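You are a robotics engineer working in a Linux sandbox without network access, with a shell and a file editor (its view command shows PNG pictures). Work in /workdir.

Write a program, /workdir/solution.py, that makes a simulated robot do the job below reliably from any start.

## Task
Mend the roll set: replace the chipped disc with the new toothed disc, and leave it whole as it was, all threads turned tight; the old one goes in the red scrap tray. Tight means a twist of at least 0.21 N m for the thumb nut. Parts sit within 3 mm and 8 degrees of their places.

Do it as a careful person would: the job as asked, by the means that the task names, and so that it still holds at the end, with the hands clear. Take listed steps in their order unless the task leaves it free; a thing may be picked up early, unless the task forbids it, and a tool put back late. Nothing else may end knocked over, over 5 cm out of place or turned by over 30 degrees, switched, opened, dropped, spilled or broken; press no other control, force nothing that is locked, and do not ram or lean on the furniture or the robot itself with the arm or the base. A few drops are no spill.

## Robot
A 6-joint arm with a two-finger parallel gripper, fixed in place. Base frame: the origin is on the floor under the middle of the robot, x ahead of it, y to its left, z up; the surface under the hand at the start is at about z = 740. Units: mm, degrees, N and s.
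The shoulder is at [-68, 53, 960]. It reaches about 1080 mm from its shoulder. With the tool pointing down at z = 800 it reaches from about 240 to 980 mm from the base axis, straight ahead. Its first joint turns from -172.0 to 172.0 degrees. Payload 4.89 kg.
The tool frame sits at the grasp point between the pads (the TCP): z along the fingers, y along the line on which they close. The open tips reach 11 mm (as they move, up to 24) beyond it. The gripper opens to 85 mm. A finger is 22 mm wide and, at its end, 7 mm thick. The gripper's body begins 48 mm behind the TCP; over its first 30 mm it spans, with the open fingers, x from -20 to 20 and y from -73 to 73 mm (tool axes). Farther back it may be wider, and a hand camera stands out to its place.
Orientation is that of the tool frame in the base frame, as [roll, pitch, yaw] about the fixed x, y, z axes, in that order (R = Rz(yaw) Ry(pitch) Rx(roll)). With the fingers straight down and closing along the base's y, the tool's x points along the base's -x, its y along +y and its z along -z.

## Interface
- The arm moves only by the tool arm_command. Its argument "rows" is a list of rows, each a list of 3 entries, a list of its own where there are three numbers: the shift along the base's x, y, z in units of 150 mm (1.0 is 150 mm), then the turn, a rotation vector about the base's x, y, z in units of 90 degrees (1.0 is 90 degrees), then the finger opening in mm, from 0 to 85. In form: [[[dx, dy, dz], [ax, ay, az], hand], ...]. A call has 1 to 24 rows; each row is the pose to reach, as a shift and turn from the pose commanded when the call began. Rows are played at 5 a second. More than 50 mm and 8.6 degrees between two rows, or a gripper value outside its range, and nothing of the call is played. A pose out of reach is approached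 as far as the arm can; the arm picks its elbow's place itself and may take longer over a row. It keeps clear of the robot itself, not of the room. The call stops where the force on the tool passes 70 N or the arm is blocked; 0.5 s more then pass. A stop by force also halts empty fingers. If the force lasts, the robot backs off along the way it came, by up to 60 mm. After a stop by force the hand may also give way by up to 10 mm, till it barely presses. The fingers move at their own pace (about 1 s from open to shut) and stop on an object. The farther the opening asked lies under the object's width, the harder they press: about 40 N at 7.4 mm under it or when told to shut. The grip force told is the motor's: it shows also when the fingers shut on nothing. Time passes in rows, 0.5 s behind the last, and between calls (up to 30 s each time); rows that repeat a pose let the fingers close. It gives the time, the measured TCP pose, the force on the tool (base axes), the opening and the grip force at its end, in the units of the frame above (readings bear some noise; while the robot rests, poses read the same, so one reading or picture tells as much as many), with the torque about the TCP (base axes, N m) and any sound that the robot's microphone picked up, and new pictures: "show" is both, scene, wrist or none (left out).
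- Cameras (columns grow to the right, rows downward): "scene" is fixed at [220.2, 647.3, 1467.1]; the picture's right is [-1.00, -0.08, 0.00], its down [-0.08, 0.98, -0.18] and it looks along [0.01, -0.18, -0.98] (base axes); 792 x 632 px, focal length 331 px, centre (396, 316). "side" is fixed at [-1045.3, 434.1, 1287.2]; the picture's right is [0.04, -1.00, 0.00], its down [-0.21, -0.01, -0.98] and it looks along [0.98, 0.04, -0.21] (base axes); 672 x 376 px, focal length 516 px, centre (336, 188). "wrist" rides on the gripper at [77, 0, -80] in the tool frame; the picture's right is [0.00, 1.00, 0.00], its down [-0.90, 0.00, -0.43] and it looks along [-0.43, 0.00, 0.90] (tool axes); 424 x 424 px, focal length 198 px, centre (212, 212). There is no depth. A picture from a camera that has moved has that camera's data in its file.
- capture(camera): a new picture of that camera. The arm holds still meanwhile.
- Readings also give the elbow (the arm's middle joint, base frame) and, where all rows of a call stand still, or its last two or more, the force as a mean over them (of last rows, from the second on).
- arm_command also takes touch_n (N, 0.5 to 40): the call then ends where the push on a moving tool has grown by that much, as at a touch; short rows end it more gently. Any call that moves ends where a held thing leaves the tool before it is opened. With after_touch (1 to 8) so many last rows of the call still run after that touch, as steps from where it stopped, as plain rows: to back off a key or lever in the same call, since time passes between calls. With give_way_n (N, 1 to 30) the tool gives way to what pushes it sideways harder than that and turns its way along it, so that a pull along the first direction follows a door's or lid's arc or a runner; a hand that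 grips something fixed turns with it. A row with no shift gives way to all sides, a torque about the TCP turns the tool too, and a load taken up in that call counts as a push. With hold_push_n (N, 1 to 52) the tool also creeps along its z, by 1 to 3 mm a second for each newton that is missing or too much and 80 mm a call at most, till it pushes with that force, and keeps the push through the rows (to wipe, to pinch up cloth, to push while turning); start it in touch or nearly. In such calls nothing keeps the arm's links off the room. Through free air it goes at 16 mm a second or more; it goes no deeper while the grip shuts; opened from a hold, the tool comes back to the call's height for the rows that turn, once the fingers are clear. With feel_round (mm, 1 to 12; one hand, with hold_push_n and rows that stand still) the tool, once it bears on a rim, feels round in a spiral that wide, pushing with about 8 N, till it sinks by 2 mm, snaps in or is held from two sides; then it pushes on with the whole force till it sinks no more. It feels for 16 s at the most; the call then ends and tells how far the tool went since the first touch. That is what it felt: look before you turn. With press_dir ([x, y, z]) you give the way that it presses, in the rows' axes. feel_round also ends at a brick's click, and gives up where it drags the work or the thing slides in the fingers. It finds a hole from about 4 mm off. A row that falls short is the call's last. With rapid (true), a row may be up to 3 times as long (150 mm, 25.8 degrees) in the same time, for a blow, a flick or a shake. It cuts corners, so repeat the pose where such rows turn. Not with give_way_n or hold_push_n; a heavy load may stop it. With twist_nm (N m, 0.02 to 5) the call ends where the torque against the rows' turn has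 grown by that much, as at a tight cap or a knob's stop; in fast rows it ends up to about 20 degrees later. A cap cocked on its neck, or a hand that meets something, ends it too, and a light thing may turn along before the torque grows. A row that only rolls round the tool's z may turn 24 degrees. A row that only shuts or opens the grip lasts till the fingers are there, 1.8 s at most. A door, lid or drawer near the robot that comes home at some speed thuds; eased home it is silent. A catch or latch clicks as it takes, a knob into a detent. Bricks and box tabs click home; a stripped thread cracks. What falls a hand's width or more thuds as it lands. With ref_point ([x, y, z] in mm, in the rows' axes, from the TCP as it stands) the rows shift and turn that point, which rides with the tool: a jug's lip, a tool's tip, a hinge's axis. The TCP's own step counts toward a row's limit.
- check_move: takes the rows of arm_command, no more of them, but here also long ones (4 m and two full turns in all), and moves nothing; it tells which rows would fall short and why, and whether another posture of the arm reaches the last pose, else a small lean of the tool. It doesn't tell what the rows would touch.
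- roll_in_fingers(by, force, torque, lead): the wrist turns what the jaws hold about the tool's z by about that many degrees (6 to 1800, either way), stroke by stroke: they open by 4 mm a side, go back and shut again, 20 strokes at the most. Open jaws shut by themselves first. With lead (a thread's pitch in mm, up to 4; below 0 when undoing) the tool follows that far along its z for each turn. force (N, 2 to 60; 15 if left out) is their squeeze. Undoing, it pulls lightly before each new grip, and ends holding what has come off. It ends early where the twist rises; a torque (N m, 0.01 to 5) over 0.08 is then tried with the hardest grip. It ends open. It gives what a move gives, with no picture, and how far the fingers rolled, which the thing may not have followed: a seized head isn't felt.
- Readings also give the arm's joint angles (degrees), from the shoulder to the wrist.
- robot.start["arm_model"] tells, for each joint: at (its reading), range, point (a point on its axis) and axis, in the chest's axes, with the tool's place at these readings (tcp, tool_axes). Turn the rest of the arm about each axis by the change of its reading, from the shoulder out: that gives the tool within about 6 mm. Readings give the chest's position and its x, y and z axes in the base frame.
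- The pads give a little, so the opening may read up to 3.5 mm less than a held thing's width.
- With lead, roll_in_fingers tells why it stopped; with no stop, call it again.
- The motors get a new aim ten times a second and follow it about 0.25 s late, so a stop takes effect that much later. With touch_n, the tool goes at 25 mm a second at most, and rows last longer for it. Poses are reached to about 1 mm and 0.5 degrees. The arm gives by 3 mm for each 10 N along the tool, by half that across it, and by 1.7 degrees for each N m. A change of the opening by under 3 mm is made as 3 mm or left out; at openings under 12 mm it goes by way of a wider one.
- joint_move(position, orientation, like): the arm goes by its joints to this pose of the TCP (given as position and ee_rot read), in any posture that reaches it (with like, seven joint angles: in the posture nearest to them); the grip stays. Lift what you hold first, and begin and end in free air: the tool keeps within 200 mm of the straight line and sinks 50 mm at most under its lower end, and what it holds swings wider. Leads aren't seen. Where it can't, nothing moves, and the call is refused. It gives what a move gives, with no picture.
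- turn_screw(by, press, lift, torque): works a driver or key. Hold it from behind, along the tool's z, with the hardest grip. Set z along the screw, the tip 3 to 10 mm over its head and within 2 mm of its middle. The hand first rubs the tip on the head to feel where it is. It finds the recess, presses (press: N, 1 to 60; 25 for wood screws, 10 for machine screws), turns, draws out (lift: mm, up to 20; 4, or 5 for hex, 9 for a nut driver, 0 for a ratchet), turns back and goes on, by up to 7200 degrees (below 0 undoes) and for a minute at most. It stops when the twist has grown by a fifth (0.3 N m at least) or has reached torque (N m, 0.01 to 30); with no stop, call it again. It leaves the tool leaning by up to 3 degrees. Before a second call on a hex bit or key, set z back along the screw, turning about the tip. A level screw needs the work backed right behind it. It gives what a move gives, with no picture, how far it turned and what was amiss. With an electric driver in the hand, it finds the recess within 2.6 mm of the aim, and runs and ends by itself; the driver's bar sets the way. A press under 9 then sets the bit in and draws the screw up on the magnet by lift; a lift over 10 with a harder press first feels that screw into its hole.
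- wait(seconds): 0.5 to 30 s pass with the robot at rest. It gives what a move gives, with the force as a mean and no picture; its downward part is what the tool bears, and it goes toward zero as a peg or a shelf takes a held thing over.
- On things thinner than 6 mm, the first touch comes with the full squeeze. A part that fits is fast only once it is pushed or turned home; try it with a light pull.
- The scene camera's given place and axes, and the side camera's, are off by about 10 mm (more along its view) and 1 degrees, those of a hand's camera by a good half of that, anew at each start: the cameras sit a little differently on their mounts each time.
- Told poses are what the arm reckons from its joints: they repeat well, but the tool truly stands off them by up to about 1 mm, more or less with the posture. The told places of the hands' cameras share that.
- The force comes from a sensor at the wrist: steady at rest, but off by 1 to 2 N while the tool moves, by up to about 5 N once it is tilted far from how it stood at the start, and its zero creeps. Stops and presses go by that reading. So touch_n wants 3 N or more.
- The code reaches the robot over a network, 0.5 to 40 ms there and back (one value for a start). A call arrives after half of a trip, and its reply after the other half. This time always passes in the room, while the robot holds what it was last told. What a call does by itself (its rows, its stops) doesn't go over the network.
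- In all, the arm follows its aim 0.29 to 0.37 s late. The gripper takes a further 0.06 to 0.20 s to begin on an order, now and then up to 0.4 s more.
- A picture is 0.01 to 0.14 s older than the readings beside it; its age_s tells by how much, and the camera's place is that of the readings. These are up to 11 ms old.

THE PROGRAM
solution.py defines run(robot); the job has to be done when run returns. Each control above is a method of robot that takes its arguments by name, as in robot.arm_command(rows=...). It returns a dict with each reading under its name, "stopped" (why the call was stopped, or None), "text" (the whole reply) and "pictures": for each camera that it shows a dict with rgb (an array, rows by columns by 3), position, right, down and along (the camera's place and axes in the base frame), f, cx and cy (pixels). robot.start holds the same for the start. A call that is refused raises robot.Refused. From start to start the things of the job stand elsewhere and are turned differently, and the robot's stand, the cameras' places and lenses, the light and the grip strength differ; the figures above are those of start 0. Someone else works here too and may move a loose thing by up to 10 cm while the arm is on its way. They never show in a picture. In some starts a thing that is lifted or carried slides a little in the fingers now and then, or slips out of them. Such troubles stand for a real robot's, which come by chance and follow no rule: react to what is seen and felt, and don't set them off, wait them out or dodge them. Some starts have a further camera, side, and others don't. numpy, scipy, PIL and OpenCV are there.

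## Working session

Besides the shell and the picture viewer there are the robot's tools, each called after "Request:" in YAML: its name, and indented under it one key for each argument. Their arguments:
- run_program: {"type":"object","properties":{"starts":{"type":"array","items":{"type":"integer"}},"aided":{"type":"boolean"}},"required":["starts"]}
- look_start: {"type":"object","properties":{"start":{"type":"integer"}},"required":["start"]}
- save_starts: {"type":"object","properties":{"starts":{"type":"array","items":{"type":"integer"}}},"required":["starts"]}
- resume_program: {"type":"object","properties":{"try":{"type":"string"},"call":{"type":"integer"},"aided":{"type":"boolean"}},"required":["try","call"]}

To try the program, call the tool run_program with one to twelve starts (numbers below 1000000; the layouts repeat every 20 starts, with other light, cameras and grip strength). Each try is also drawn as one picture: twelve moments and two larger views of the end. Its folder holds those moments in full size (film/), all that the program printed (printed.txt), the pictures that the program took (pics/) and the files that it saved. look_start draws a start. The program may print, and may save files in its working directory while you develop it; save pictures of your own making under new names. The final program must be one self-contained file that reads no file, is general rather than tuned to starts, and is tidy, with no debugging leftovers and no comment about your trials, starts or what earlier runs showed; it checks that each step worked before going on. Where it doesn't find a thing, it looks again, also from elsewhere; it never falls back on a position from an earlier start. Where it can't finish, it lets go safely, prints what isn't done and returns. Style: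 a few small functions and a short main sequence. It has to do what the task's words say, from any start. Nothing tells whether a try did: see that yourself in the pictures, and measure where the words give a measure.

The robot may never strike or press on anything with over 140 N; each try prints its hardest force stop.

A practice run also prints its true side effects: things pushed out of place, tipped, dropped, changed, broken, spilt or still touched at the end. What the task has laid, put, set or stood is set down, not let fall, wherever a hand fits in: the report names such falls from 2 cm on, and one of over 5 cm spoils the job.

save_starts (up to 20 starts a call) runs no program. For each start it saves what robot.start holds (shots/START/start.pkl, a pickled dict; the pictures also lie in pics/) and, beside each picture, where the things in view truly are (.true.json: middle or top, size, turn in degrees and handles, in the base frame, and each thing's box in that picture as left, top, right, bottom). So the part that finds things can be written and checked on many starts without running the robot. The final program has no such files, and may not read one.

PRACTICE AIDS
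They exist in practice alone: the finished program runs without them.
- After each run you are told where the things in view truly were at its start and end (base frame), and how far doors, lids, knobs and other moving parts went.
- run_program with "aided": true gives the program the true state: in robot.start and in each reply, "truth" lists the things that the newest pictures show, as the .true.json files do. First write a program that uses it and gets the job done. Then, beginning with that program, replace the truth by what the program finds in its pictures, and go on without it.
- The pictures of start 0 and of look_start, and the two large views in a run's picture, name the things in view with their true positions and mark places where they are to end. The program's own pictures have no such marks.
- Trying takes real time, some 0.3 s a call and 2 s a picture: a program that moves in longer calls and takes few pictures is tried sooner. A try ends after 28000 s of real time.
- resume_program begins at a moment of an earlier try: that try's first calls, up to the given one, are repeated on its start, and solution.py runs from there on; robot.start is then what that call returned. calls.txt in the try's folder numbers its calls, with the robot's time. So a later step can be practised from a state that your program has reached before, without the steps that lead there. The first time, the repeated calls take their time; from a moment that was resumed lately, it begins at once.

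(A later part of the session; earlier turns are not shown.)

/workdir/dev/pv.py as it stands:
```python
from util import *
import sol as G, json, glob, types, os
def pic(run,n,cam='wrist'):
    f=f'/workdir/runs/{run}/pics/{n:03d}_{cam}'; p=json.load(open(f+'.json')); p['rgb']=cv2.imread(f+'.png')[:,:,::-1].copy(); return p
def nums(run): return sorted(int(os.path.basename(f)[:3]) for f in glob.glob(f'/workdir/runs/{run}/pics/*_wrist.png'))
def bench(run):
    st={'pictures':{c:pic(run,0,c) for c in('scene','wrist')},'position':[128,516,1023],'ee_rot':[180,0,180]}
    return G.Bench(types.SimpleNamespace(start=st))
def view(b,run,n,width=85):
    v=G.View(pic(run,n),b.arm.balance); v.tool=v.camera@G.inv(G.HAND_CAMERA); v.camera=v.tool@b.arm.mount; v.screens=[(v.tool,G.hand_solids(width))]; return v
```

Request:
run_program:
  starts: [600,601,602,603,604,605,606,607,608,609]

```text
start 600: the program ran to its end; ended at 842 s after 446 calls; force stops 0; side effects: none; picture: runs/029_start600/film.png
truly, at the start (base frame, mm): roll frame middle [584.0, 381.0, 792.0], turned -14.0 degrees; drive gear middle [565.0, 386.0, 761.0], turned -14.0 degrees; drive gear middle [604.0, 376.0, 761.0], turned -4.0 degrees; toothed disc middle [565.0, 386.0, 771.0], turned -14.0 degrees; toothed disc middle [649.0, 651.0, 745.0], turned -56.0 degrees; toothed disc middle [565.0, 386.0, 791.0], turned -14.0 degrees; bearing plate middle [584.0, 381.0, 810.0], turned -14.0 degrees; hand crank middle [558.0, 360.0, 842.0], turned -14.0 degrees; thumb nut middle [511.0, 400.0, 814.0], turned -14.0 degrees; thumb nut middle [658.0, 362.0, 814.0], turned -14.0 degrees; chipped disc middle [604.0, 376.0, 781.0], turned -4.0 degrees; red scrap tray top [802.0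, 464.0, 744.0], turned -19.0 degrees
truly, at the end (base frame, mm): roll frame middle [584.0, 381.0, 792.0], turned -14.0 degrees; drive gear middle [565.0, 386.0, 761.0], turned -14.0 degrees; drive gear middle [603.0, 376.0, 761.0], turned -4.0 degrees; toothed disc middle [565.0, 386.0, 771.0], turned -14.0 degrees; toothed disc middle [604.0, 376.0, 781.0], turned 56.0 degrees; toothed disc middle [565.0, 386.0, 791.0], turned -14.0 degrees; bearing plate middle [585.0, 381.0, 810.0], turned -14.0 degrees; hand crank middle [558.0, 359.0, 842.0], turned -14.0 degrees; thumb nut middle [510.0, 400.0, 814.0], turned 59.0 degrees; thumb nut middle [658.0, 362.0, 814.0], turned 19.0 degrees; chipped disc middle [805.0, 464.0, 749.0], turned -148.0 degrees; red scrap tray top [802.0, 464.0, 744.0], turned -19.0 degrees; scrap tray middle [802.0, 464.0, 752.0], turned -19.0 degrees
right thumb nut: it is no longer where it was; trying again
right thumb nut: tight at 0.43 N m
left thumb nut: tight at 0.39 N m

start 601: the program ran to its end; ended at 885 s after 482 calls; force stops 0; side effects: none; picture: runs/029_start601/film.png
truly, at the start (base frame, mm): roll frame middle [544.0, 613.0, 792.0], turned -34.0 degrees; drive gear middle [527.0, 624.0, 761.0], turned -34.0 degrees; drive gear middle [561.0, 602.0, 761.0], turned -24.0 degrees; toothed disc middle [527.0, 624.0, 771.0], turned -34.0 degrees; toothed disc middle [468.0, 799.0, 745.0], turned 121.0 degrees; toothed disc middle [527.0, 624.0, 791.0], turned -34.0 degrees; spacing collar middle [561.0, 602.0, 791.0], turned -24.0 degrees; bearing plate middle [544.0, 613.0, 810.0], turned -34.0 degrees; hand crank middle [512.0, 601.0, 842.0], turned -34.0 degrees; thumb nut middle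 [481.0, 655.0, 814.0], turned -34.0 degrees; thumb nut middle [607.0, 571.0, 814.0], turned -34.0 degrees; chipped disc middle [561.0, 602.0, 781.0], turned -24.0 degrees; red scrap tray top [675.0, 429.0, 744.0], turned -27.0 degrees; scrap tray middle [675.0, 429.0, 752.0], turned -27.0 degrees
truly, at the end (base frame, mm): roll frame middle [544.0, 613.0, 792.0], turned -34.0 degrees; drive gear middle [527.0, 624.0, 761.0], turned -34.0 degrees; toothed disc middle [527.0, 624.0, 771.0], turned -34.0 degrees; toothed disc middle [561.0, 602.0, 781.0], turned -144.0 degrees; bearing plate middle [544.0, 613.0, 810.0], turned -34.0 degrees; hand crank middle [512.0, 601.0, 842.0], turned -34.0 degrees; thumb nut middle [481.0, 655.0, 814.0], turned -40.0 degrees; thumb nut middle [607.0, 570.0, 814.0], turned -28.0 degrees; chipped disc middle [677.0, 428.0, 749.0], turned -139.0 degrees; scrap tray middle [675.0, 429.0, 752.0], turned -27.0 degrees; leaflet middle [611.0, 902.0, 873.0], turned -50.0 degrees
spacing collar: it slipped from the fingers; trying again
chipped disc: it slipped from the fingers; trying again
new disc: it had to be taken with a leaning hand; trying again
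right thumb nut: tight at 0.38 N m
left thumb nut: tight at 0.33 N m

start 602: the program ran to its end; ended at 913 s after 488 calls; force stops 0; side effects: none; picture: runs/029_start602/film.png
truly, at the start (base frame, mm): roll frame middle [357.0, 520.0, 792.0], turned 14.0 degrees; drive gear middle [338.0, 516.0, 761.0], turned 14.0 degrees; drive gear middle [377.0, 525.0, 761.0], turned 24.0 degrees; toothed disc middle [338.0, 516.0, 771.0], turned 14.0 degrees; spacing collar middle [377.0, 525.0, 771.0], turned 24.0 degrees; spacing collar middle [338.0, 516.0, 781.0], turned 14.0 degrees; toothed disc middle [322.0, 716.0, 745.0], turned 43.0 degrees; toothed disc middle [338.0, 516.0, 791.0], turned 14.0 degrees; spacing collar middle [377.0, 525.0, 791.0], turned 24.0 degrees; bearing plate middle [357.0, 520.0, 810.0], turned 14.0 degrees; hand crank middle [344.0, 489.0, 842.0], turned 14.0 degrees; thumb nut middle [284.0, 502.0, 814.0], turned 14.0 degrees; thumb nut middle [431.0, 538.0, 814.0], turned 14.0 degrees; chipped disc middle [377.0, 525.0, 781.0], turned 24.0 degrees; red scrap tray top [617.0, 263.0, 744.0], turned -10.0 degrees; scrap tray middle [617.0, 263.0, 752.0], turned -10.0 degrees
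truly, at the end (base frame, mm): roll frame middle [357.0, 520.0, 792.0], turned 14.0 degrees; drive gear middle [338.0, 516.0, 761.0], turned 14.0 degrees; drive gear middle [377.0, 525.0, 761.0], turned 24.0 degrees; toothed disc middle [338.0, 516.0, 771.0], turned 14.0 degrees; spacing collar middle [377.0, 525.0, 771.0], turned 24.0 degrees; spacing collar middle [338.0, 516.0, 781.0], turned 14.0 degrees; toothed disc middle [377.0, 525.0, 781.0], turned -96.0 degrees; toothed disc middle [338.0, 516.0, 791.0], turned 14.0 degrees; spacing collar middle [377.0, 525.0, 791.0], turned 22.0 degrees; bearing plate middle [358.0, 520.0, 810.0], turned 13.0 degrees; hand crank middle [344.0, 489.0, 842.0], turned 14.0 degrees; thumb nut middle [284.0, 502.0, 814.0], turned 179.0 degrees; thumb nut middle [431.0, 538.0, 814.0], turned 42.0 degrees; chipped disc middle [619.0, 263.0, 749.0], turned -155.0 degrees; red scrap tray top [617.0, 263.0, 744.0], turned -10.0 degrees; leaflet middle [533.0, 829.0, 873.0], turned -48.0 degrees
new disc: it slipped from the fingers; trying again
new disc: it slipped from the fingers; trying again
right thumb nut: tight at 0.42 N m
left thumb nut: it slipped from the fingers; trying again
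left thumb nut: tight at 0.41 N m

start 603: the program ran to its end; ended at 827 s after 437 calls; force stops 0; side effects: none; picture: runs/029_start603/film.png
truly, at the start (base frame, mm): roll frame middle [527.0, 541.0, 792.0], turned -9.0 degrees; drive gear middle [507.0, 544.0, 761.0], turned -9.0 degrees; toothed disc middle [507.0, 544.0, 771.0], turned -9.0 degrees; toothed disc middle [345.0, 514.0, 745.0], turned 152.0 degrees; toothed disc middle [507.0, 544.0, 791.0], turned -9.0 degrees; bearing plate middle [527.0, 541.0, 810.0], turned -9.0 degrees; hand crank middle [503.0, 517.0, 842.0], turned -8.0 degrees; thumb nut middle [452.0, 553.0, 814.0], turned -9.0 degrees; thumb nut middle [602.0, 530.0, 814.0], turned -9.0 degrees; chipped disc middle [547.0, 539.0, 781.0], turned 1.0 degrees; red scrap tray top [666.0, 373.0, 744.0], turned -12.0 degrees; scrap tray middle [666.0, 373.0, 752.0], turned -12.0 degrees
truly, at the end (base frame, mm): roll frame middle [527.0, 542.0, 792.0], turned -9.0 degrees; drive gear middle [507.0, 545.0, 761.0], turned -9.0 degrees; toothed disc middle [547.0, 539.0, 781.0], turned 1.0 degrees; toothed disc middle [507.0, 545.0, 791.0], turned -9.0 degrees; bearing plate middle [527.0, 542.0, 810.0], turned -8.0 degrees; hand crank middle [503.0, 518.0, 842.0], turned -9.0 degrees; thumb nut middle [452.0, 553.0, 814.0], turned 16.0 degrees; thumb nut middle [602.0, 530.0, 814.0], turned 62.0 degrees; chipped disc middle [667.0, 374.0, 749.0], turned -149.0 degrees; red scrap tray top [666.0, 373.0, 744.0], turned -12.0 degrees; leaflet middle [610.0, 796.0, 873.0], turned -41.0 degrees; scrap tray middle [666.0, 373.0, 752.0], turned -12.0 degrees
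right thumb nut: tight at 0.36 N m
left thumb nut: tight at 0.35 N m

start 604: the program ran to its end; ended at 842 s after 469 calls; force stops 0; side effects: none; picture: runs/029_start604/film.png
truly, at the start (base frame, mm): roll frame middle [502.0, 648.0, 792.0], turned -42.0 degrees; drive gear middle [487.0, 661.0, 761.0], turned -42.0 degrees; drive gear middle [517.0, 635.0, 761.0], turned -32.0 degrees; toothed disc middle [487.0, 661.0, 771.0], turned -42.0 degrees; toothed disc middle [354.0, 563.0, 745.0], turned 69.0 degrees; toothed disc middle [487.0, 661.0, 791.0], turned -42.0 degrees; bearing plate middle [502.0, 648.0, 810.0], turned -42.0 degrees; hand crank middle [469.0, 641.0, 842.0], turned -42.0 degrees; thumb nut middle [445.0, 699.0, 814.0], turned -42.0 degrees; thumb nut middle [559.0, 598.0, 814.0], turned -42.0 degrees; chipped disc middle [517.0, 635.0, 781.0], turned -32.0 degrees; red scrap tray top [597.0, 454.0, 744.0], turned -40.0 degrees
truly, at the end (base frame, mm): roll frame middle [502.0, 648.0, 792.0], turned -42.0 degrees; drive gear middle [487.0, 662.0, 761.0], turned -42.0 degrees; toothed disc middle [487.0, 662.0, 771.0], turned -42.0 degrees; toothed disc middle [517.0, 635.0, 781.0], turned -152.0 degrees; toothed disc middle [487.0, 662.0, 791.0], turned -42.0 degrees; bearing plate middle [502.0, 648.0, 810.0], turned -41.0 degrees; hand crank middle [469.0, 641.0, 842.0], turned -42.0 degrees; thumb nut middle [445.0, 699.0, 814.0], turned 3.0 degrees; thumb nut middle [559.0, 598.0, 814.0], turned -26.0 degrees; chipped disc middle [599.0, 454.0, 749.0], turned -140.0 degrees; red scrap tray top [597.0, 454.0, 744.0], turned -40.0 degrees; leaflet middle [694.0, 848.0, 873.0], turned -41.0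 degrees; scrap tray middle [597.0, 454.0, 752.0], turned -40.0 degrees
left thumb nut: it slipped from the fingers; trying again
upper disc: it has slid in the fingers; trying again
right thumb nut: tight at 0.37 N m
left thumb nut: tight at 0.42 N m

start 605: the program ran to its end; ended at 816 s after 503 calls; force stops 0; side effects: none; picture: runs/029_start605/film.png
truly, at the start (base frame, mm): roll frame middle [427.0, 606.0, 792.0], turned -77.0 degrees; drive gear middle [423.0, 626.0, 761.0], turned -77.0 degrees; drive gear middle [432.0, 587.0, 761.0], turned -67.0 degrees; toothed disc middle [423.0, 626.0, 771.0], turned -77.0 degrees; toothed disc middle [239.0, 585.0, 745.0], turned 96.0 degrees; toothed disc middle [423.0, 626.0, 791.0], turned -77.0 degrees; bearing plate middle [427.0, 606.0, 810.0], turned -77.0 degrees; hand crank middle [396.0, 619.0, 842.0], turned -77.0 degrees; thumb nut middle [410.0, 680.0, 814.0], turned -77.0 degrees; thumb nut middle [445.0, 532.0, 814.0], turned -77.0 degrees; chipped disc middle [432.0, 587.0, 781.0], turned -67.0 degrees; red scrap tray top [605.0, 473.0, 744.0], turned -36.0 degrees
truly, at the end (base frame, mm): roll frame middle [427.0, 606.0, 792.0], turned -77.0 degrees; drive gear middle [423.0, 626.0, 761.0], turned -77.0 degrees; drive gear middle [432.0, 587.0, 761.0], turned -67.0 degrees; toothed disc middle [423.0, 626.0, 771.0], turned -77.0 degrees; toothed disc middle [432.0, 587.0, 781.0], turned 173.0 degrees; toothed disc middle [423.0, 626.0, 791.0], turned -76.0 degrees; bearing plate middle [427.0, 605.0, 810.0], turned -76.0 degrees; hand crank middle [396.0, 619.0, 842.0], turned -77.0 degrees; thumb nut middle [410.0, 680.0, 814.0], turned -85.0 degrees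; thumb nut middle [445.0, 532.0, 814.0], turned -115.0 degrees; chipped disc middle [607.0, 473.0, 749.0], turned -139.0 degrees; red scrap tray top [605.0, 473.0, 744.0], turned -36.0 degrees; leaflet middle [593.0, 761.0, 873.0], turned -47.0 degrees; scrap tray middle [605.0, 473.0, 752.0], turned -36.0 degrees
bearing plate: it slipped from the fingers; trying again
new disc: it has slid in the fingers; trying again
spacing collar: it has slid in the fingers; trying again
spacing collar: it is no longer where it was; trying again
right thumb nut: tight at 0.35 N m
left thumb nut: tight at 0.36 N m

start 606: the program ran to its end; ended at 728 s after 404 calls; force stops 0; side effects: none; picture: runs/029_start606/film.png
truly, at the start (base frame, mm): roll frame middle [384.0, 387.0, 792.0], turned -25.0 degrees; drive gear middle [366.0, 395.0, 761.0], turned -25.0 degrees; drive gear middle [402.0, 378.0, 761.0], turned -15.0 degrees; toothed disc middle [366.0, 395.0, 771.0], turned -25.0 degrees; toothed disc middle [275.0, 656.0, 745.0], turned 87.0 degrees; toothed disc middle [366.0, 395.0, 791.0], turned -25.0 degrees; bearing plate middle [384.0, 387.0, 810.0], turned -25.0 degrees; hand crank middle [354.0, 370.0, 842.0], turned -25.0 degrees; thumb nut middle [315.0, 419.0, 814.0], turned -25.0 degrees; thumb nut middle [453.0, 355.0, 814.0], turned -25.0 degrees; chipped disc middle [402.0, 378.0, 781.0], turned -15.0 degrees; red scrap tray top [728.0, 518.0, 744.0], turned -48.0 degrees
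truly, at the end (base frame, mm): roll frame middle [384.0, 387.0, 792.0], turned -25.0 degrees; toothed disc middle [366.0, 395.0, 771.0], turned -25.0 degrees; toothed disc middle [402.0, 378.0, 781.0], turned 165.0 degrees; toothed disc middle [365.0, 395.0, 791.0], turned -85.0 degrees; spacing collar middle [402.0, 378.0, 791.0], turned -15.0 degrees; bearing plate middle [356.0, 324.0, 753.0], turned -26.0 degrees; hand crank middle [155.0, 435.0, 760.0], turned -13.0 degrees; thumb nut middle [421.0, 509.0, 747.0], turned -92.0 degrees; thumb nut middle [511.0, 239.0, 747.0], turned -107.0 degrees; chipped disc middle [728.0, 519.0, 749.0], turned -142.0 degrees; red scrap tray top [728.0, 518.0, 744.0], turned -48.0 degrees
bearing plate: it slipped from the fingers; trying again
bearing plate: the fingers met something on their way down; trying again
bearing plate: the fingers met something on their way down; trying again
bearing plate: the fingers met something on their way down; trying again
bearing plate: the fingers met something on their way down; trying again
bearing plate: the fingers met something on their way down; trying again
bearing plate: the fingers met something on their way down; trying again
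bearing plate: the fingers met something on their way down; trying again
bearing plate: the fingers met something on their way down; trying again
bearing plate: the fingers met something on their way down; trying again
Stopped: the bearing plate could not be moved. Not done: install the bearing plate, install the right thumb nut, install the left thumb nut, install the hand crank

start 607: the program ran to its end; ended at 832 s after 460 calls; force stops 0; side effects: none; picture: runs/029_start607/film.png
truly, at the start (base frame, mm): roll frame middle [509.0, 599.0, 792.0], turned -85.0 degrees; drive gear middle [507.0, 619.0, 761.0], turned -85.0 degrees; drive gear middle [510.0, 580.0, 761.0], turned -75.0 degrees; toothed disc middle [507.0, 619.0, 771.0], turned -85.0 degrees; spacing collar middle [510.0, 580.0, 771.0], turned -75.0 degrees; spacing collar middle [507.0, 619.0, 781.0], turned -85.0 degrees; toothed disc middle [351.0, 457.0, 745.0], turned -60.0 degrees; toothed disc middle [507.0, 619.0, 791.0], turned -85.0 degrees; spacing collar middle [510.0, 579.0, 791.0], turned -75.0 degrees; bearing plate middle [509.0, 599.0, 810.0], turned -85.0 degrees; hand crank middle [480.0, 617.0, 842.0], turned -85.0 degrees; thumb nut middle [503.0, 675.0, 814.0], turned -85.0 degrees; thumb nut middle [515.0, 524.0, 814.0], turned -85.0 degrees; chipped disc middle [510.0, 579.0, 781.0], turned -75.0 degrees; red scrap tray top [629.0, 388.0, 744.0], turned -48.0 degrees; scrap tray middle [629.0, 388.0, 752.0], turned -48.0 degrees
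truly, at the end (base frame, mm): roll frame middle [508.0, 599.0, 792.0], turned -85.0 degrees; drive gear middle [507.0, 619.0, 761.0], turned -85.0 degrees; drive gear middle [510.0, 579.0, 761.0], turned -75.0 degrees; toothed disc middle [507.0, 619.0, 771.0], turned -85.0 degrees; spacing collar middle [510.0, 579.0, 771.0], turned -75.0 degrees; spacing collar middle [507.0, 619.0, 781.0], turned -85.0 degrees; toothed disc middle [510.0, 580.0, 781.0], turned -15.0 degrees; toothed disc middle [507.0, 619.0, 791.0], turned -86.0 degrees; spacing collar middle [510.0, 579.0, 791.0], turned -75.0 degrees; bearing plate middle [508.0, 599.0, 810.0], turned -85.0 degrees; hand crank middle [480.0, 617.0, 842.0], turned -85.0 degrees; thumb nut middle [502.0, 675.0, 814.0], turned -138.0 degrees; thumb nut middle [514.0, 524.0, 814.0], turned -126.0 degrees; chipped disc middle [631.0, 388.0, 749.0], turned -143.0 degrees; red scrap tray top [629.0, 388.0, 744.0], turned -48.0 degrees; leaflet middle [646.0, 779.0, 873.0], turned -48.0 degrees
bearing plate: it slipped from the fingers; trying again
right thumb nut: tight at 0.41 N m
left thumb nut: tight at 0.39 N m

start 608: the program ran to its end; ended at 748 s after 426 calls; force stops 0; side effects: none; picture: runs/029_start608/film.png
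truly, at the start (base frame, mm): roll frame middle [560.0, 532.0, 792.0], turned -89.0 degrees; drive gear middle [560.0, 552.0, 761.0], turned -89.0 degrees; drive gear middle [561.0, 512.0, 761.0], turned -79.0 degrees; toothed disc middle [560.0, 552.0, 771.0], turned -89.0 degrees; spacing collar middle [561.0, 512.0, 771.0], turned -79.0 degrees; toothed disc middle [377.0, 629.0, 745.0], turned -90.0 degrees; toothed disc middle [560.0, 552.0, 791.0], turned -89.0 degrees; bearing plate middle [560.0, 532.0, 810.0], turned -89.0 degrees; hand crank middle [532.0, 551.0, 842.0], turned -89.0 degrees; thumb nut middle [558.0, 608.0, 814.0], turned -89.0 degrees; thumb nut middle [562.0, 456.0, 814.0], turned -89.0 degrees; chipped disc middle [561.0, 512.0, 781.0], turned -79.0 degrees; red scrap tray top [716.0, 390.0, 744.0], turned -25.0 degrees; scrap tray middle [716.0, 390.0, 752.0], turned -25.0 degrees
truly, at the end (base frame, mm): roll frame middle [560.0, 532.0, 792.0], turned -89.0 degrees; drive gear middle [560.0, 552.0, 761.0], turned -89.0 degrees; drive gear middle [561.0, 512.0, 761.0], turned -79.0 degrees; toothed disc middle [560.0, 552.0, 771.0], turned -89.0 degrees; spacing collar middle [561.0, 512.0, 771.0], turned -79.0 degrees; toothed disc middle [561.0, 512.0, 781.0], turned -19.0 degrees; toothed disc middle [560.0, 552.0, 791.0], turned -88.0 degrees; bearing plate middle [560.0, 532.0, 810.0], turned -88.0 degrees; hand crank middle [532.0, 551.0, 842.0], turned -89.0 degrees; thumb nut middle [558.0, 608.0, 814.0], turned 172.0 degrees; thumb nut middle [562.0, 456.0, 814.0], turned -115.0 degrees; chipped disc middle [716.0, 390.0, 749.0], turned -150.0 degrees; red scrap tray top [716.0, 390.0, 744.0], turned -25.0 degrees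; leaflet middle [619.0, 810.0, 873.0], turned -43.0 degrees; scrap tray middle [716.0, 390.0, 752.0], turned -25.0 degrees
right thumb nut: tight at 0.36 N m
left thumb nut: tight at 0.45 N m

start 609: the program ran to its end; ended at 837 s after 475 calls; force stops 0; side effects: none; picture: runs/029_start609/film.png
truly, at the start (base frame, mm): roll frame middle [539.0, 318.0, 792.0], turned -33.0 degrees; drive gear middle [522.0, 329.0, 761.0], turned -33.0 degrees; drive gear middle [556.0, 307.0, 761.0], turned -23.0 degrees; toothed disc middle [522.0, 329.0, 771.0], turned -33.0 degrees; toothed disc middle [334.0, 546.0, 745.0], turned 77.0 degrees; toothed disc middle [522.0, 329.0, 791.0], turned -33.0 degrees; spacing collar middle [556.0, 307.0, 791.0], turned -23.0 degrees; bearing plate middle [539.0, 318.0, 810.0], turned -33.0 degrees; hand crank middle [508.0, 306.0, 842.0], turned -33.0 degrees; thumb nut middle [475.0, 359.0, 814.0], turned -33.0 degrees; thumb nut middle [603.0, 277.0, 814.0], turned -33.0 degrees; chipped disc middle [556.0, 307.0, 781.0], turned -23.0 degrees; red scrap tray top [683.0, 436.0, 744.0], turned -46.0 degrees
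truly, at the end (base frame, mm): roll frame middle [539.0, 318.0, 792.0], turned -33.0 degrees; toothed disc middle [522.0, 329.0, 771.0], turned -33.0 degrees; toothed disc middle [556.0, 307.0, 781.0], turned 157.0 degrees; bearing plate middle [539.0, 318.0, 810.0], turned -33.0 degrees; hand crank middle [507.0, 306.0, 842.0], turned -33.0 degrees; thumb nut middle [475.0, 359.0, 814.0], turned -1.0 degrees; thumb nut middle [603.0, 276.0, 814.0], turned -111.0 degrees; chipped disc middle [685.0, 436.0, 749.0], turned -145.0 degrees; red scrap tray top [683.0, 436.0, 744.0], turned -46.0 degrees; scrap tray middle [683.0, 436.0, 752.0], turned -46.0 degrees
right thumb nut: it slipped from the fingers; trying again
upper disc: it has slid in the fingers; trying again
right thumb nut: tight at 0.36 N m
left thumb nut: tight at 0.35 N m
```

```bash
cd /workdir; cmp solution.py dev/final_c.py && echo same; ls; ls tries 2>/dev/null | tail -15; cd dev; cat ends.py; python3 ends.py 029
```

```text
same
dev
pics
runs
shots
solution.py
start0
v
from pv import *
# ends.py NNN : for each try, the picture taken before the upper disc/plate go on, and the last look
runs=[r for r in sorted(os.listdir('../runs')) if r[:3] in sys.argv[1].split(',')]; ims=[]
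for run in runs:
    N=nums(run); a=pic(run,N[-1])['rgb'][:,:,::-1]; f=cv2.imread(f'../runs/{run}/film.png')
    im=np.vstack([cv2.resize(a[40:300,82:342],(380,380),interpolation=cv2.INTER_CUBIC)]).copy(); cv2.putText(im,run,(5,20),0,0.6,(255,255,255),2); ims.append(im)
sheet(ims,5)
```

```bash
cd /workdir; cat dev/p3_job.py
```

```text
# ---------------------------------------------------------------- finding things

class Bench:
    """The arm, the table and what is known of the things on it."""

    def __init__(self, robot):
        self.arm, self.table = Arm(robot), Table(View(robot.start['pictures']['scene']))
        self.calibrated, self.best_fit = False, 0.6
        self.covers = [Thing('hand crank', CRANK, rigid(-20, 0, 83, rz=-90), 104),
                       Thing('left thumb nut', NUT, rigid(-76, 0, 67), 80),
                       Thing('right thumb nut', NUT, rigid(76, 0, 67), 80),
                       Thing('bearing plate', PLATE, rigid(0, 0, 57), 104),
                       Thing('upper disc', DISC, rigid(-20, 0, 46), 104),
                       Thing('spacing collar', COLLAR, rigid(20, 0, 46, rz=10), 82)]
        self.chipped = Thing('chipped disc', CHIPPED, rigid(20, 0, 36, rz=10), 82)
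        self.new = Thing('new disc', DISC, self.chipped.seat, 82, seated=False)
        self.parts = [*self.covers, self.chipped, self.new]
        self.frame = Thing('roll frame', frame_kind(self.parts), seated=False)
        self.tray = Thing('scrap tray', TRAY, seated=False)

    def set_seated(self, part, seated):
        part.seated = seated
        self.frame.kind = frame_kind(self.parts)

    def others(self, thing):
        return [other for other in (self.frame, self.tray, *self.parts)
                if other is not thing and not other.seated and other.pose is not None]

    def level(self, point):
        """The height of the surface at a point: the table, or the tray's floor."""
        return TABLE + 4 * (norm(point - self.tray.pose[:2, 3]) < 60)

    def room(self, points, thing):
        """The way from points to anything but bare table and this thing."""
        return np.min([self.table.read(self.table.room, points), *[other.way(points) for other in self.others(thing)]], 0)

    def least_height(self, tool):
        """How low the TCP may go at a pose, with room under the hand and the held part."""
        part = self.arm.part
        points = np.vstack([apply(tool, HAND_CORNERS), apply(tool @ self.arm.hold, part.kind.shape.points[::5])])
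        tops = [np.where(self.table.read(self.table.room, points) < 15, 104, 4)]
        tops += [(other.way(points) < 15) * other.kind.shape.points[:, 2].max() for other in self.others(part)]
        return tool[2, 3] + (TABLE + np.max(tops, 0) + 12 - points[:, 2]).max()


def settle(bench, view, kind, guess):
    """The best fit from a guess. Until the camera is calibrated, the thing's distance is left open."""
    if kind.period == 60:
        pose, _ = fit(kind.shape, guess, [view])
        turn = bore_yaw(view, apply(pose, [0, 0, 10])) - yaw_of(pose)
        return fit(kind.shape, pose @ rigid(rz=min(kind.twins, key=lambda twin: abs(wrap(turn - twin, 60)))), [view])
    starts = [guess @ rigid(rz=turn) for turn in kind.twins]
    if bench.calibrated:
        return max((fit(kind.shape, start, [view]) for start in starts), key=quality_of)
    sight = (view.camera - guess)[:3, 3]
    starts = [rigid(*share * sight) @ start for start in starts for share in (-0.03, 0, 0.03)]
    return max((fit(kind.shape, start, [view], (0, 1, 2, 5)) for start in starts), key=quality_of)


def perched(view, kind, guess):
    """The fit of a part that leans on something, as a level pose. It counts for less than that of one lying flat."""
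    sight = (view.camera - guess)[:3, 3]
    pose, quality = fit(kind.shape, rigid(*5 * sight / sight[2]) @ guess, [view], range(6))
    return rigid(*pose[:3, 3], rz=yaw_of(pose)), 0.8 * quality * (0.87 < pose[2, 2] < 0.995 and 1 < pose[2, 3] - TABLE < 15)


def plausible(bench, view, thing, kind, pose):
    """Whether a pose is amid bare table and shows the thing's colour; a part is not in or behind another thing.

    Reflections and shade change colours, so they count for less where the thing was last seen.
    """
    table, place, others = bench.table, pose[:2, 3], bench.others(thing) if thing in bench.parts else []
    around = apply(pose, ring(32 if thing.dropped else kind.shape.radius + 12, 0))
    known = np.any([table.read(table.bare, around), *[other.way(around) < 20 for other in others]], 0)
    return (known.mean() > (0.85 if thing.dropped else 0.25) and table.read(table.depth, place) > 0
            and looks_like(view, kind, pose, 2 if thing.pose is not None and apart(thing.pose, pose) < 5 else 1)
            and not any(other.way(place) < 4 or other.hides(apply(pose, kind.face), view) for other in others))


def sightings(bench, view, thing, kind, guesses):
    """The fits (pose, quality, kind) from those guesses that settle on the thing in a view."""
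    if thing in bench.parts:
        guesses = [at_height(guess, bench.level(guess[:2, 3])) for guess in guesses]
    fits = [(*settle(bench, view, kind, guess), kind) for guess in guesses]
    fits += [(*perched(view, kind, guess), kind) for guess in guesses if thing.dropped and kind is thing.upright]
    return [each for each in fits if each[1] > kind.fair * bench.best_fit and plausible(bench, view, thing, kind, each[0])]


def spot(bench, views, thing, radius=130):
    """Updates where and how a thing lies from its best fit in some views. Returns whether it was seen."""
    known, found = thing.pose is not None, []
    for view, kind in product(views, [thing.upright, *thing.upright.fallen] if thing.dropped else [thing.kind]):
        fits = sightings(bench, view, thing, kind, [thing.pose] if known else [])
        if not any(quality_of(each) > 0.83 * bench.best_fit for each in fits + found * (not thing.dropped)):
            centre = (thing.pose if known else view.tool)[:2, 3]
            guesses = scan(view, kind.shape, kind.period, centre, radius)
            fits += sightings(bench, view, thing, kind, [g for g in guesses if plausible(bench, view, thing, kind, g)][:6])
        found += fits
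    if found:
        pose, _, thing.kind = max(found, key=quality_of)
        turn = yaw_of(thing.pose) - yaw_of(pose) if known else 0
        thing.pose = pose @ rigid(rz=turn - wrap(turn, 180 if thing is bench.frame else thing.kind.period))
    return bool(found)


def overviews(bench, radius):
    """Maps the table from high on an arc round the robot: all round from its middle, then out to its ends."""
    arc = ARM_AXIS + polar(radius, np.arange(-150, 150))
    station, gaps, views = arc[bench.table.margin(arc).argmax()], np.inf, []
    for turn in (65, -65):
        bench.table.add(bench.arm.look(upright(station, SURVEY, bearing(station) + 180 + turn)))
    while len(views) < 6:
        views.append(bench.arm.look(upright(station, SURVEY)))
        bench.table.add(views[-1])
        gaps = np.minimum(gaps, norm(arc - station, axis=1))
        unseen = np.where(bench.table.margin(arc) > 20, gaps, 0)
        if unseen.max() < (110 if len(views) > 2 else 40):
            break
        station = arc[unseen.argmax()]
    return views


def search(bench, thing):
    """Looks for a thing from high up: round its last place first, then over all the table."""
    if thing.pose is not None:
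        place = thing.pose[:2, 3]
        near = ARM_AXIS + polar(np.clip(norm(place - ARM_AXIS) - 30, 420, 780), bearing(place))
        for turn in (0, 50, -50):
            if spot(bench, [bench.arm.look(upright(near, 1020, bearing(near) + 180 + turn))], thing, 250):
                return
    thing.pose = None
    for radius in SURVEY_RADII:
        if spot(bench, overviews(bench, radius), thing, 550):
            return
    raise Stuck(f'the {thing.name} is nowhere to be seen')


def approach(bench, thing, stance):
    """Brings the tool to stance(), which depends on the thing's pose, and sees the thing from there."""
    for _ in range(5):
        goal = stance()
        view = bench.arm.look(goal)
        if not spot(bench, [view], thing):
            search(bench, thing)
        elif apart(goal, stance()) < 20:
            return view
    raise Setback(f'the {thing.name} is not seen from close by')


def calibrate(bench):
    """Measures how the camera truly sits on the hand and where the frame stands, from views round the frame."""
    arm, frame, shape = bench.arm, bench.frame, bench.frame.kind.shape
    views, matches = [], []
    for x, y, z, yaw in (0, -20, 230, -90), (-70, -10, 190, -90), (70, -10, 190, -90), (10, -40, 180, 0), (-10, -40, 180, 180):
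        view = approach(bench, frame, lambda: within_roll(at_height(frame.pose @ upright((x, y), 0, yaw), TABLE + z)))
        pose, _ = fit(shape, frame.pose, [view], range(6))
        views.append(view)
        matches.append(match_edges(view, shape, pose, 2))
    pose, _ = adjust(at_height(frame.pose, TABLE), views, matches, 5, FLAT, cameras=True)
    pose, quality = fit(shape, pose, views, cameras=True)
    singles = [fit(shape, pose, [view]) for view in views]
    if quality < 0.42 or any(each[1] < 0.7 * quality or apart(each[0], pose) > 1.5 for each in singles):
        raise Setback('the views of the frame do not agree')
    arm.mount = inv(views[0].tool) @ views[0].camera
    frame.pose, bench.best_fit, bench.calibrated = pose, quality, True


def survey(bench, radius):
    """Maps the table, calibrates the camera and finds the frame, the tray and the new disc."""
    views, bench.frame.pose = overviews(bench, radius), None
    for thing in (bench.frame, bench.tray, bench.new):
        if not spot(bench, views, thing, 550):
            search(bench, thing)
        if thing is bench.frame:
            calibrate(bench)
            for view in views:
                view.camera = view.tool @ bench.arm.mount
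    bench.table.omit(bench.tray)
    bench.table.omit(bench.new)


def over_seat(bench, part, back=0):
    """The tool's pose high over a part's seat, or some way back from there towards the frame's front."""
    return at_height(rigid(*-back * bench.frame.pose[:3, 1]) @ seat_grip(bench, part), TRAVEL)


def visit(bench, part, back=0):
    """Sees the frame from over a part's seat. Its measured pose is kept unless that seat has clearly moved."""
    frame, measured = bench.frame, bench.frame.pose
    view = approach(bench, frame, lambda: over_seat(bench, part, back))
    if apart(measured @ part.seat, frame.pose @ part.seat) < 1.8 and abs(wrap(yaw_of(measured) - yaw_of(frame.pose))) < 0.8:
        frame.pose = measured
    return view


def on_seat(bench, view, part):
    """Whether a view shows the part on its seat, or a nut anywhere on its thread."""
    seat = bench.frame.pose @ part.seat
    starts = [raised(seat, height) for height in ((0, THREAD) if part.kind is NUT else (0,))]
    fits = [fit(part.kind.shape, start, [view], (2, 5), (2, 1.5, 1.5)) for start in starts]
    return any(quality > (0.45 if looks_like(view, part.kind, pose) else 0.76) * bench.best_fit
               for start, (pose, quality) in zip(starts, fits) if abs(pose[2, 3] - start[2, 3]) < 4)


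def seen_on_seat(bench, part):
    """Looks for a part on its seat, from further places too if it is taken to be there."""
    return any(on_seat(bench, visit(bench, part, back), part) for back in ((0, 45, 90) if part.seated else (0,)))


# ---------------------------------------------------------------- taking and setting down

def within_roll(pose):
    roll = wrist_roll(pose)
    return pose @ rigid(rz=np.clip(roll, -ROLL_LIMIT, ROLL_LIMIT) - roll)


def within_reach(pose):
    """The pose, leaning outward as far as the arm's reach asks for it."""
    for lean in range(0, 37, 4):
        leaning = raised(pose, lean / 5) @ rigid(ry=-lean)
        if in_reach(at_height(leaning, TRAVEL)):
            break
    return leaning


def table_grip(bench, part):
    """The tool's pose for gripping a loose part, with room for the fingers and the camera."""
    def merit(tool):
        fingers = apply(tool, [[0, side * (part.kind.width / 2 + 15), 0] for side in (-1, 1)])
        return (min(bench.room(apply(tool, [80, 0, 0]), part), 50) + 3 * min(bench.room(fingers, part).min(), 20)
                - 0.2 * abs(wrist_roll(tool) + 12) - 3000 * tool[2, 2])
    grips = [part.pose @ upright((0, 0), part.kind.height, turn) for turn in range(0, 360, part.kind.period)]
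    return max((within_reach(within_roll(grip)) for grip in grips), key=merit)


def seat_grip(bench, part):
    """The tool's pose with the part on its seat; the camera stands off the frame's right end if the wrist allows."""
    grip = inv(bench.arm.hold) if bench.arm.part else upright((0, 0), part.kind.height, 0)
    grips = [bench.frame.pose @ part.seat @ rigid(rz=turn) @ grip for turn in range(0, 360, part.kind.period)]

    def cost(tool):
        turn = wrap(yaw_of(tool) - yaw_of(bench.frame.pose))
        return abs(wrap(turn, 180)) + 0.1 * abs(turn) + 1000 * (abs(wrist_roll(tool)) > ROLL_LIMIT + 8)
    return min(grips, key=cost)


def reach_down(arm, goal):
    if arm.lower(goal, step=4) > 1.5:
        raise Setback('the fingers met something on their way down')


def pick_loose(bench, part):
    """Takes a part off the table and measures how it lies in the fingers."""
    arm = bench.arm
    approach(bench, part, lambda: at_height(table_grip(bench, part), TRAVEL))
    goal = table_grip(bench, part)
    if not any(spot(bench, [arm.look(raised(goal, by))], part) for by in (35, 90)) or apart(goal, part.pose) > 8:
        raise Setback('it is no longer where it was')
    goal = table_grip(bench, part)
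    arm.move(raised(goal, 30))
    reach_down(arm, goal)
    arm.close_on(part)
    view = arm.look()
    pose, quality = settle(bench, view, part.kind, part.pose)
    part.dropped = part.kind is not part.upright or pose[2, 3] > TABLE + 0.5 or quality < part.kind.fair * bench.best_fit
    arm.part, arm.hold = part, inv(view.tool) @ (part.pose if part.dropped else pose)
    if part.dropped and part.kind is part.upright:
        raise Setback('it does not lie square in the fingers')


def pick_seated(bench, part):
    """Takes a part off the frame; a nut is undone first."""
    arm = bench.arm
    if not seen_on_seat(bench, part):
        raise Setback('it is not seen on its seat')
    goal = seat_grip(bench, part)
    if part.kind is NUT:
        goal = goal @ rigid(rz=ROLL_LIMIT - wrist_roll(goal))
    arm.travel(raised(goal, 22))
    reach_down(arm, goal)
    if part.kind is NUT:
        unscrew(arm, part)
    else:
        arm.close_on(part)
    arm.part, arm.hold = part, inv(upright((0, 0), part.kind.height, 0))
    bench.set_seated(part, False)
    gripped = arm.aim
    if arm.lower(at_height(gripped, TABLE + part.entry + part.kind.height + 5), 25, 4) < -3:
        arm.lower(gripped, 25)
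        arm.part = None
        bench.set_seated(part, True)
        raise Setback('it sticks on the frame')


def carry(bench, goal):
    """Takes the held part to a goal, as low as the things on the way allow, and turns it away from the frame."""
    arm = bench.arm
    near, far = sorted((arm.aim, goal), key=lambda pose: apart(pose, bench.frame.pose))
    corner = within_roll(at_height(rigid(*(far - near)[:3, 3]) @ near, TABLE))
    for end in corner, goal:
        poses = [arm.aim, *arm.path(at_height(end, arm.aim[2, 3]), 22)]
        least = np.array([bench.least_height(pose) for pose in poses])
        least[[0, -1]] = np.maximum(least[[0, -1]], [arm.aim[2, 3], end[2, 3]])
        rows = np.arange(len(poses))
        heights = (least - 40 * abs(rows - rows[:, None])).max(1)
        arm.go(arm.path(at_height(arm.aim, heights[0]), 30) + [*map(at_height, poses, heights)][1:])
    arm.move(goal, 30)


def set_down(bench, point, yaw=None):
    """Lowers the held part onto a surface until it bears, lets go and looks at it."""
    arm = bench.arm
    part, hold = arm.part, arm.hold
    if yaw is None:
        yaw = bearing(point) + 180 + yaw_of(DOWN @ hold)
    part.pose = rigid(*point, bench.level(point), rz=yaw)
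    goal = within_reach(part.pose @ inv(hold))
    carry(bench, raised(goal, 16))
    arm.lower(raised(goal, -8), 4)
    arm.release(part)
    return arm.look(at_height(arm.aim, TRAVEL))


def parking_place(bench, part):
    """A place with room round the part, near the frame but far from anything it could be taken for."""
    table, points = bench.table, Table.GRID[::2, ::2].reshape(-1, 2)
    reach = norm(points - ARM_AXIS, axis=1)
    points = points[(reach > 420) & (reach < 800) & (table.margin(points) > 0)]
    cost = norm(points - bench.frame.pose[:2, 3], axis=1) + 0.5 * norm(points - ARM_AXIS, axis=1)
    cost += 30 * (part.kind.shape.radius + 65 - bench.room(points, part)).clip(0)
    for other in bench.others(part):
        if other.kind is part.kind:
            cost += 5 * (230 - norm(points - other.pose[:2, 3], axis=1)).clip(0)
    return points[cost.argmin()]


def roomy_place(bench, part):
    """The place with most room for a hand that leans far to the left of it and a little to the right."""
    points = ARM_AXIS + np.vstack([polar(radius, np.arange(-150, 150)) for radius in range(500, 760, 20)])
    left = polar(1, bearing(points) + 90)
    rooms = [bench.room(points, part), bench.room(points + 130 * left, part) + 30,
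             bench.frame.way(points + 230 * left), bench.table.margin(points - 120 * left) + 80]
    return points[np.min(rooms, 0).argmax()]


def park(bench, part):
    if not spot(bench, [set_down(bench, parking_place(bench, part))], part):
        search(bench, part)


def stand_up(bench, part):
    """Sets a fallen part down where there is room, grips it aslant there and gives it a quarter turn."""
    arm, place = bench.arm, roomy_place(bench, part)
    if not spot(bench, [set_down(bench, place, yaw=bearing(place) - 90)], part, 40) or part.kind is part.upright:
        return
    grip = part.pose @ rigid(-1.5, 0, part.kind.width / 2 - 6.8, ry=30) @ rigid(z=23.8) @ DOWN
    if abs(wrap(yaw_of(grip) - bearing(place) + 90)) > 45:
        return
    arm.travel(raised(grip, 40))
    reach_down(arm, grip)
    arm.close_on(part)
    arm.move(raised(grip, 22), 10)
    arm.move(arm.aim @ rigid(ry=90))
    arm.lower(raised(arm.aim, -45), 4)
    arm.release(part)
    arm.move(raised(arm.aim, 70), 20)


def scrap(bench, part):
    tray = bench.tray

    def stance():
        point = tray.pose[:2, 3]
        return upright(ARM_AXIS + polar(min(norm(point - ARM_AXIS) + 30, 860), bearing(point)), TRAVEL + 40)
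    carry(bench, stance())
    approach(bench, tray, stance)
    view = set_down(bench, tray.pose[:2, 3])
    part.pose, quality = settle(bench, view, part.kind, part.pose)
    if quality < 0.3 * bench.best_fit:
        raise Setback('it is not seen in the tray')


# ---------------------------------------------------------------- threads

PITCH, THREAD = 1.25, 7.0
STROKE = 2 * ROLL_LIMIT
LEAD = PITCH * STROKE / 360
LEAST_TWIST, AIMED_TWIST = 0.26, 0.35


def unscrew(arm, nut):
    """Turns a nut stroke by stroke until it follows a light pull."""
    for stroke in range(1, 13):
        arm.close_on(nut)
        if arm.spin(STROKE, LEAD):
            raise Setback('the hand stopped while undoing it')
        if stroke * LEAD > THREAD - 1:
            start, force = arm.aim, arm.reading['wrist_force'][2]
            arm.play([raised(start, 2)] * 2)
            if force - arm.reading['wrist_force'][2] < 2.5:
                return
            arm.play([start])
        arm.release(nut)
        arm.spin(-STROKE)
    raise Stuck(f'the {nut.name} does not come off')


def tighten(arm, zero, aim):
    """Turns on in small steps until the twist passes the aim or the fingers slip. Returns the twist."""
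    highest = 0
    for _ in range(20):
        arm.spin(-1.5)
        twist = arm.reading['ft_torque'][2] - zero
        if twist > aim or twist < highest - 0.12:
            break
        highest = max(highest, twist)
    return twist


def screw_down(arm, nut, home):
    """Runs a nut down its thread and turns it tight; home is the TCP's place with the nut on its seat."""
    aim = AIMED_TWIST
    for stroke in range(16):
        left = max(THREAD - stroke * LEAD, 0)
        arm.release(nut)
        arm.spin(arm.reading['joint angles'][-1] + ROLL_LIMIT)
        arm.move(upright(home, home[2] + left, yaw_of(arm.aim)))
        zero = arm.reading['ft_torque'][2]
        arm.close_on(nut)
        snug = arm.spin(-STROKE, -min(LEAD + 0.7, left), twist_nm=0.15)
        if snug and arm.reading['joint angles'][-1] < ROLL_LIMIT - 20:
            twist = tighten(arm, zero, aim)
            if twist <= aim:
                aim = max(aim - 0.025, LEAST_TWIST)
            elif left > 2 * LEAD:
                raise Setback('it binds on its thread')
            else:
                print(f'{nut.name}: tight at {twist:.2f} N m')
                return
    raise Setback('it does not turn tight')


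# ---------------------------------------------------------------- fitting

def check_hold(bench, view):
    """Makes sure that the part still lies in the fingers as it was gripped."""
    kind, pose = bench.arm.part.kind, view.tool @ bench.arm.hold
    view.screens = view.screens[:1]
    now, quality = fit(kind.shape, pose, [view])
    swing = 0 if kind is NUT else np.radians(norm(turn_of(inv(pose) @ now))) * kind.shape.radius
    if quality < kind.fair * bench.best_fit or apart(now, pose) > 0.8 or swing > 1.3:
        raise Setback('it has slid in the fingers')


def insert(arm, goal):
    """Lowers the held part to its seat; where it catches, it feels for the way in."""
    for attempt in range(3):
        if attempt:
            arm.play([arm.aim] * 2, hold_push_n=8, feel_round=3)
            goal = rigid(*(arm.aim - goal)[:2, 3]) @ goal
        if arm.lower(raised(goal, -4), 6) < 5.5:
            return
    raise Setback('it does not go onto its seat')


def install(bench, part):
    """Puts the held part on its seat; a nut is turned tight."""
    arm, frame = bench.arm, bench.frame
    if arm.hold[2, 2] > -0.999:
        raise Setback('it had to be taken with a leaning hand')
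    back = 70 if part.kind is PLATE else 0
    carry(bench, over_seat(bench, part, back))
    check_hold(bench, visit(bench, part, back))
    goal = seat_grip(bench, part)
    arm.travel(raised(goal, part.entry - part.seat[2, 3] + 6))
    insert(arm, raised(goal, THREAD if part.kind is NUT else 0))
    bench.set_seated(part, True)
    if part.kind is NUT:
        screw_down(arm, part, apply(frame.pose @ part.seat, [0, 0, NUT.height]))
    arm.release(part)
    arm.travel(at_height(arm.aim, TRAVEL))


# ---------------------------------------------------------------- the job

def recover(bench, part):
    """After a setback: sets down a part that is still held, or else sees whether it sits on its seat."""
    arm = bench.arm
    if arm.part:
        return park(bench, part)
    arm.release(part)
    part.kind = part.upright
    bench.set_seated(part, part.seated or on_seat(bench, arm.look(over_seat(bench, part)), part))
    seated = seen_on_seat(bench, part)
    if part.pose is None:
        part.pose, part.dropped = bench.frame.pose @ at_height(part.seat, 0), not seated
    bench.set_seated(part, seated)


def transfer(bench, part, put):
    """Takes a part from wherever it is and puts it, trying anew after a setback."""
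    setback = None
    for _ in range(10):
        try:
            if setback:
                recover(bench, part)
                setback = None
            bench.arm.opening = part.kind.width + 12
            (pick_seated if part.seated else pick_loose)(bench, part)
            if part.kind is part.upright:
                return put(bench, part)
            stand_up(bench, part)
        except Setback as error:
            setback = error
            print(f'{part.name}: {setback}; trying again')
    raise Stuck(f'the {part.name} could not be moved')


def prepare(bench):
    for radius in SURVEY_RADII:
        try:
            return survey(bench, radius)
        except Setback as setback:
            print(f'{setback}; looking again')
    raise Stuck('the things on the table could not be measured')


def inspect(bench):
    """Looks at the crank, the nuts and the plate once more."""
    for part in bench.covers[:4]:
        if not seen_on_seat(bench, part):
            print(f'The {part.name} is not seen on its seat.')


def withdraw(bench):
    """Sets down what is still held and lifts the open hand clear."""
    arm = bench.arm
    with suppress(Setback, Stuck, arm.robot.Refused):
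        if arm.part:
            set_down(bench, parking_place(bench, arm.part))
    with suppress(Setback, arm.robot.Refused):
        arm.part = None
        arm.grip(min(arm.reading['width'] + 11, 85))
        arm.move(at_height(arm.aim, 1000), 20)


def run(robot):
    bench = Bench(robot)
    steps = [*[(part, park) for part in bench.covers], (bench.chipped, scrap),
             *[(part, install) for part in (bench.new, *reversed(bench.covers))]]
    try:
        prepare(bench)
        while steps:
            transfer(bench, *steps[0])
            steps.pop(0)
        inspect(bench)
    except (Setback, Stuck, robot.Refused) as reason:
        print(f'Stopped: {reason}. Not done:', ', '.join(f'{put.__name__} the {part.name}' for part, put in steps) or 'the last look')
    withdraw(bench)
```

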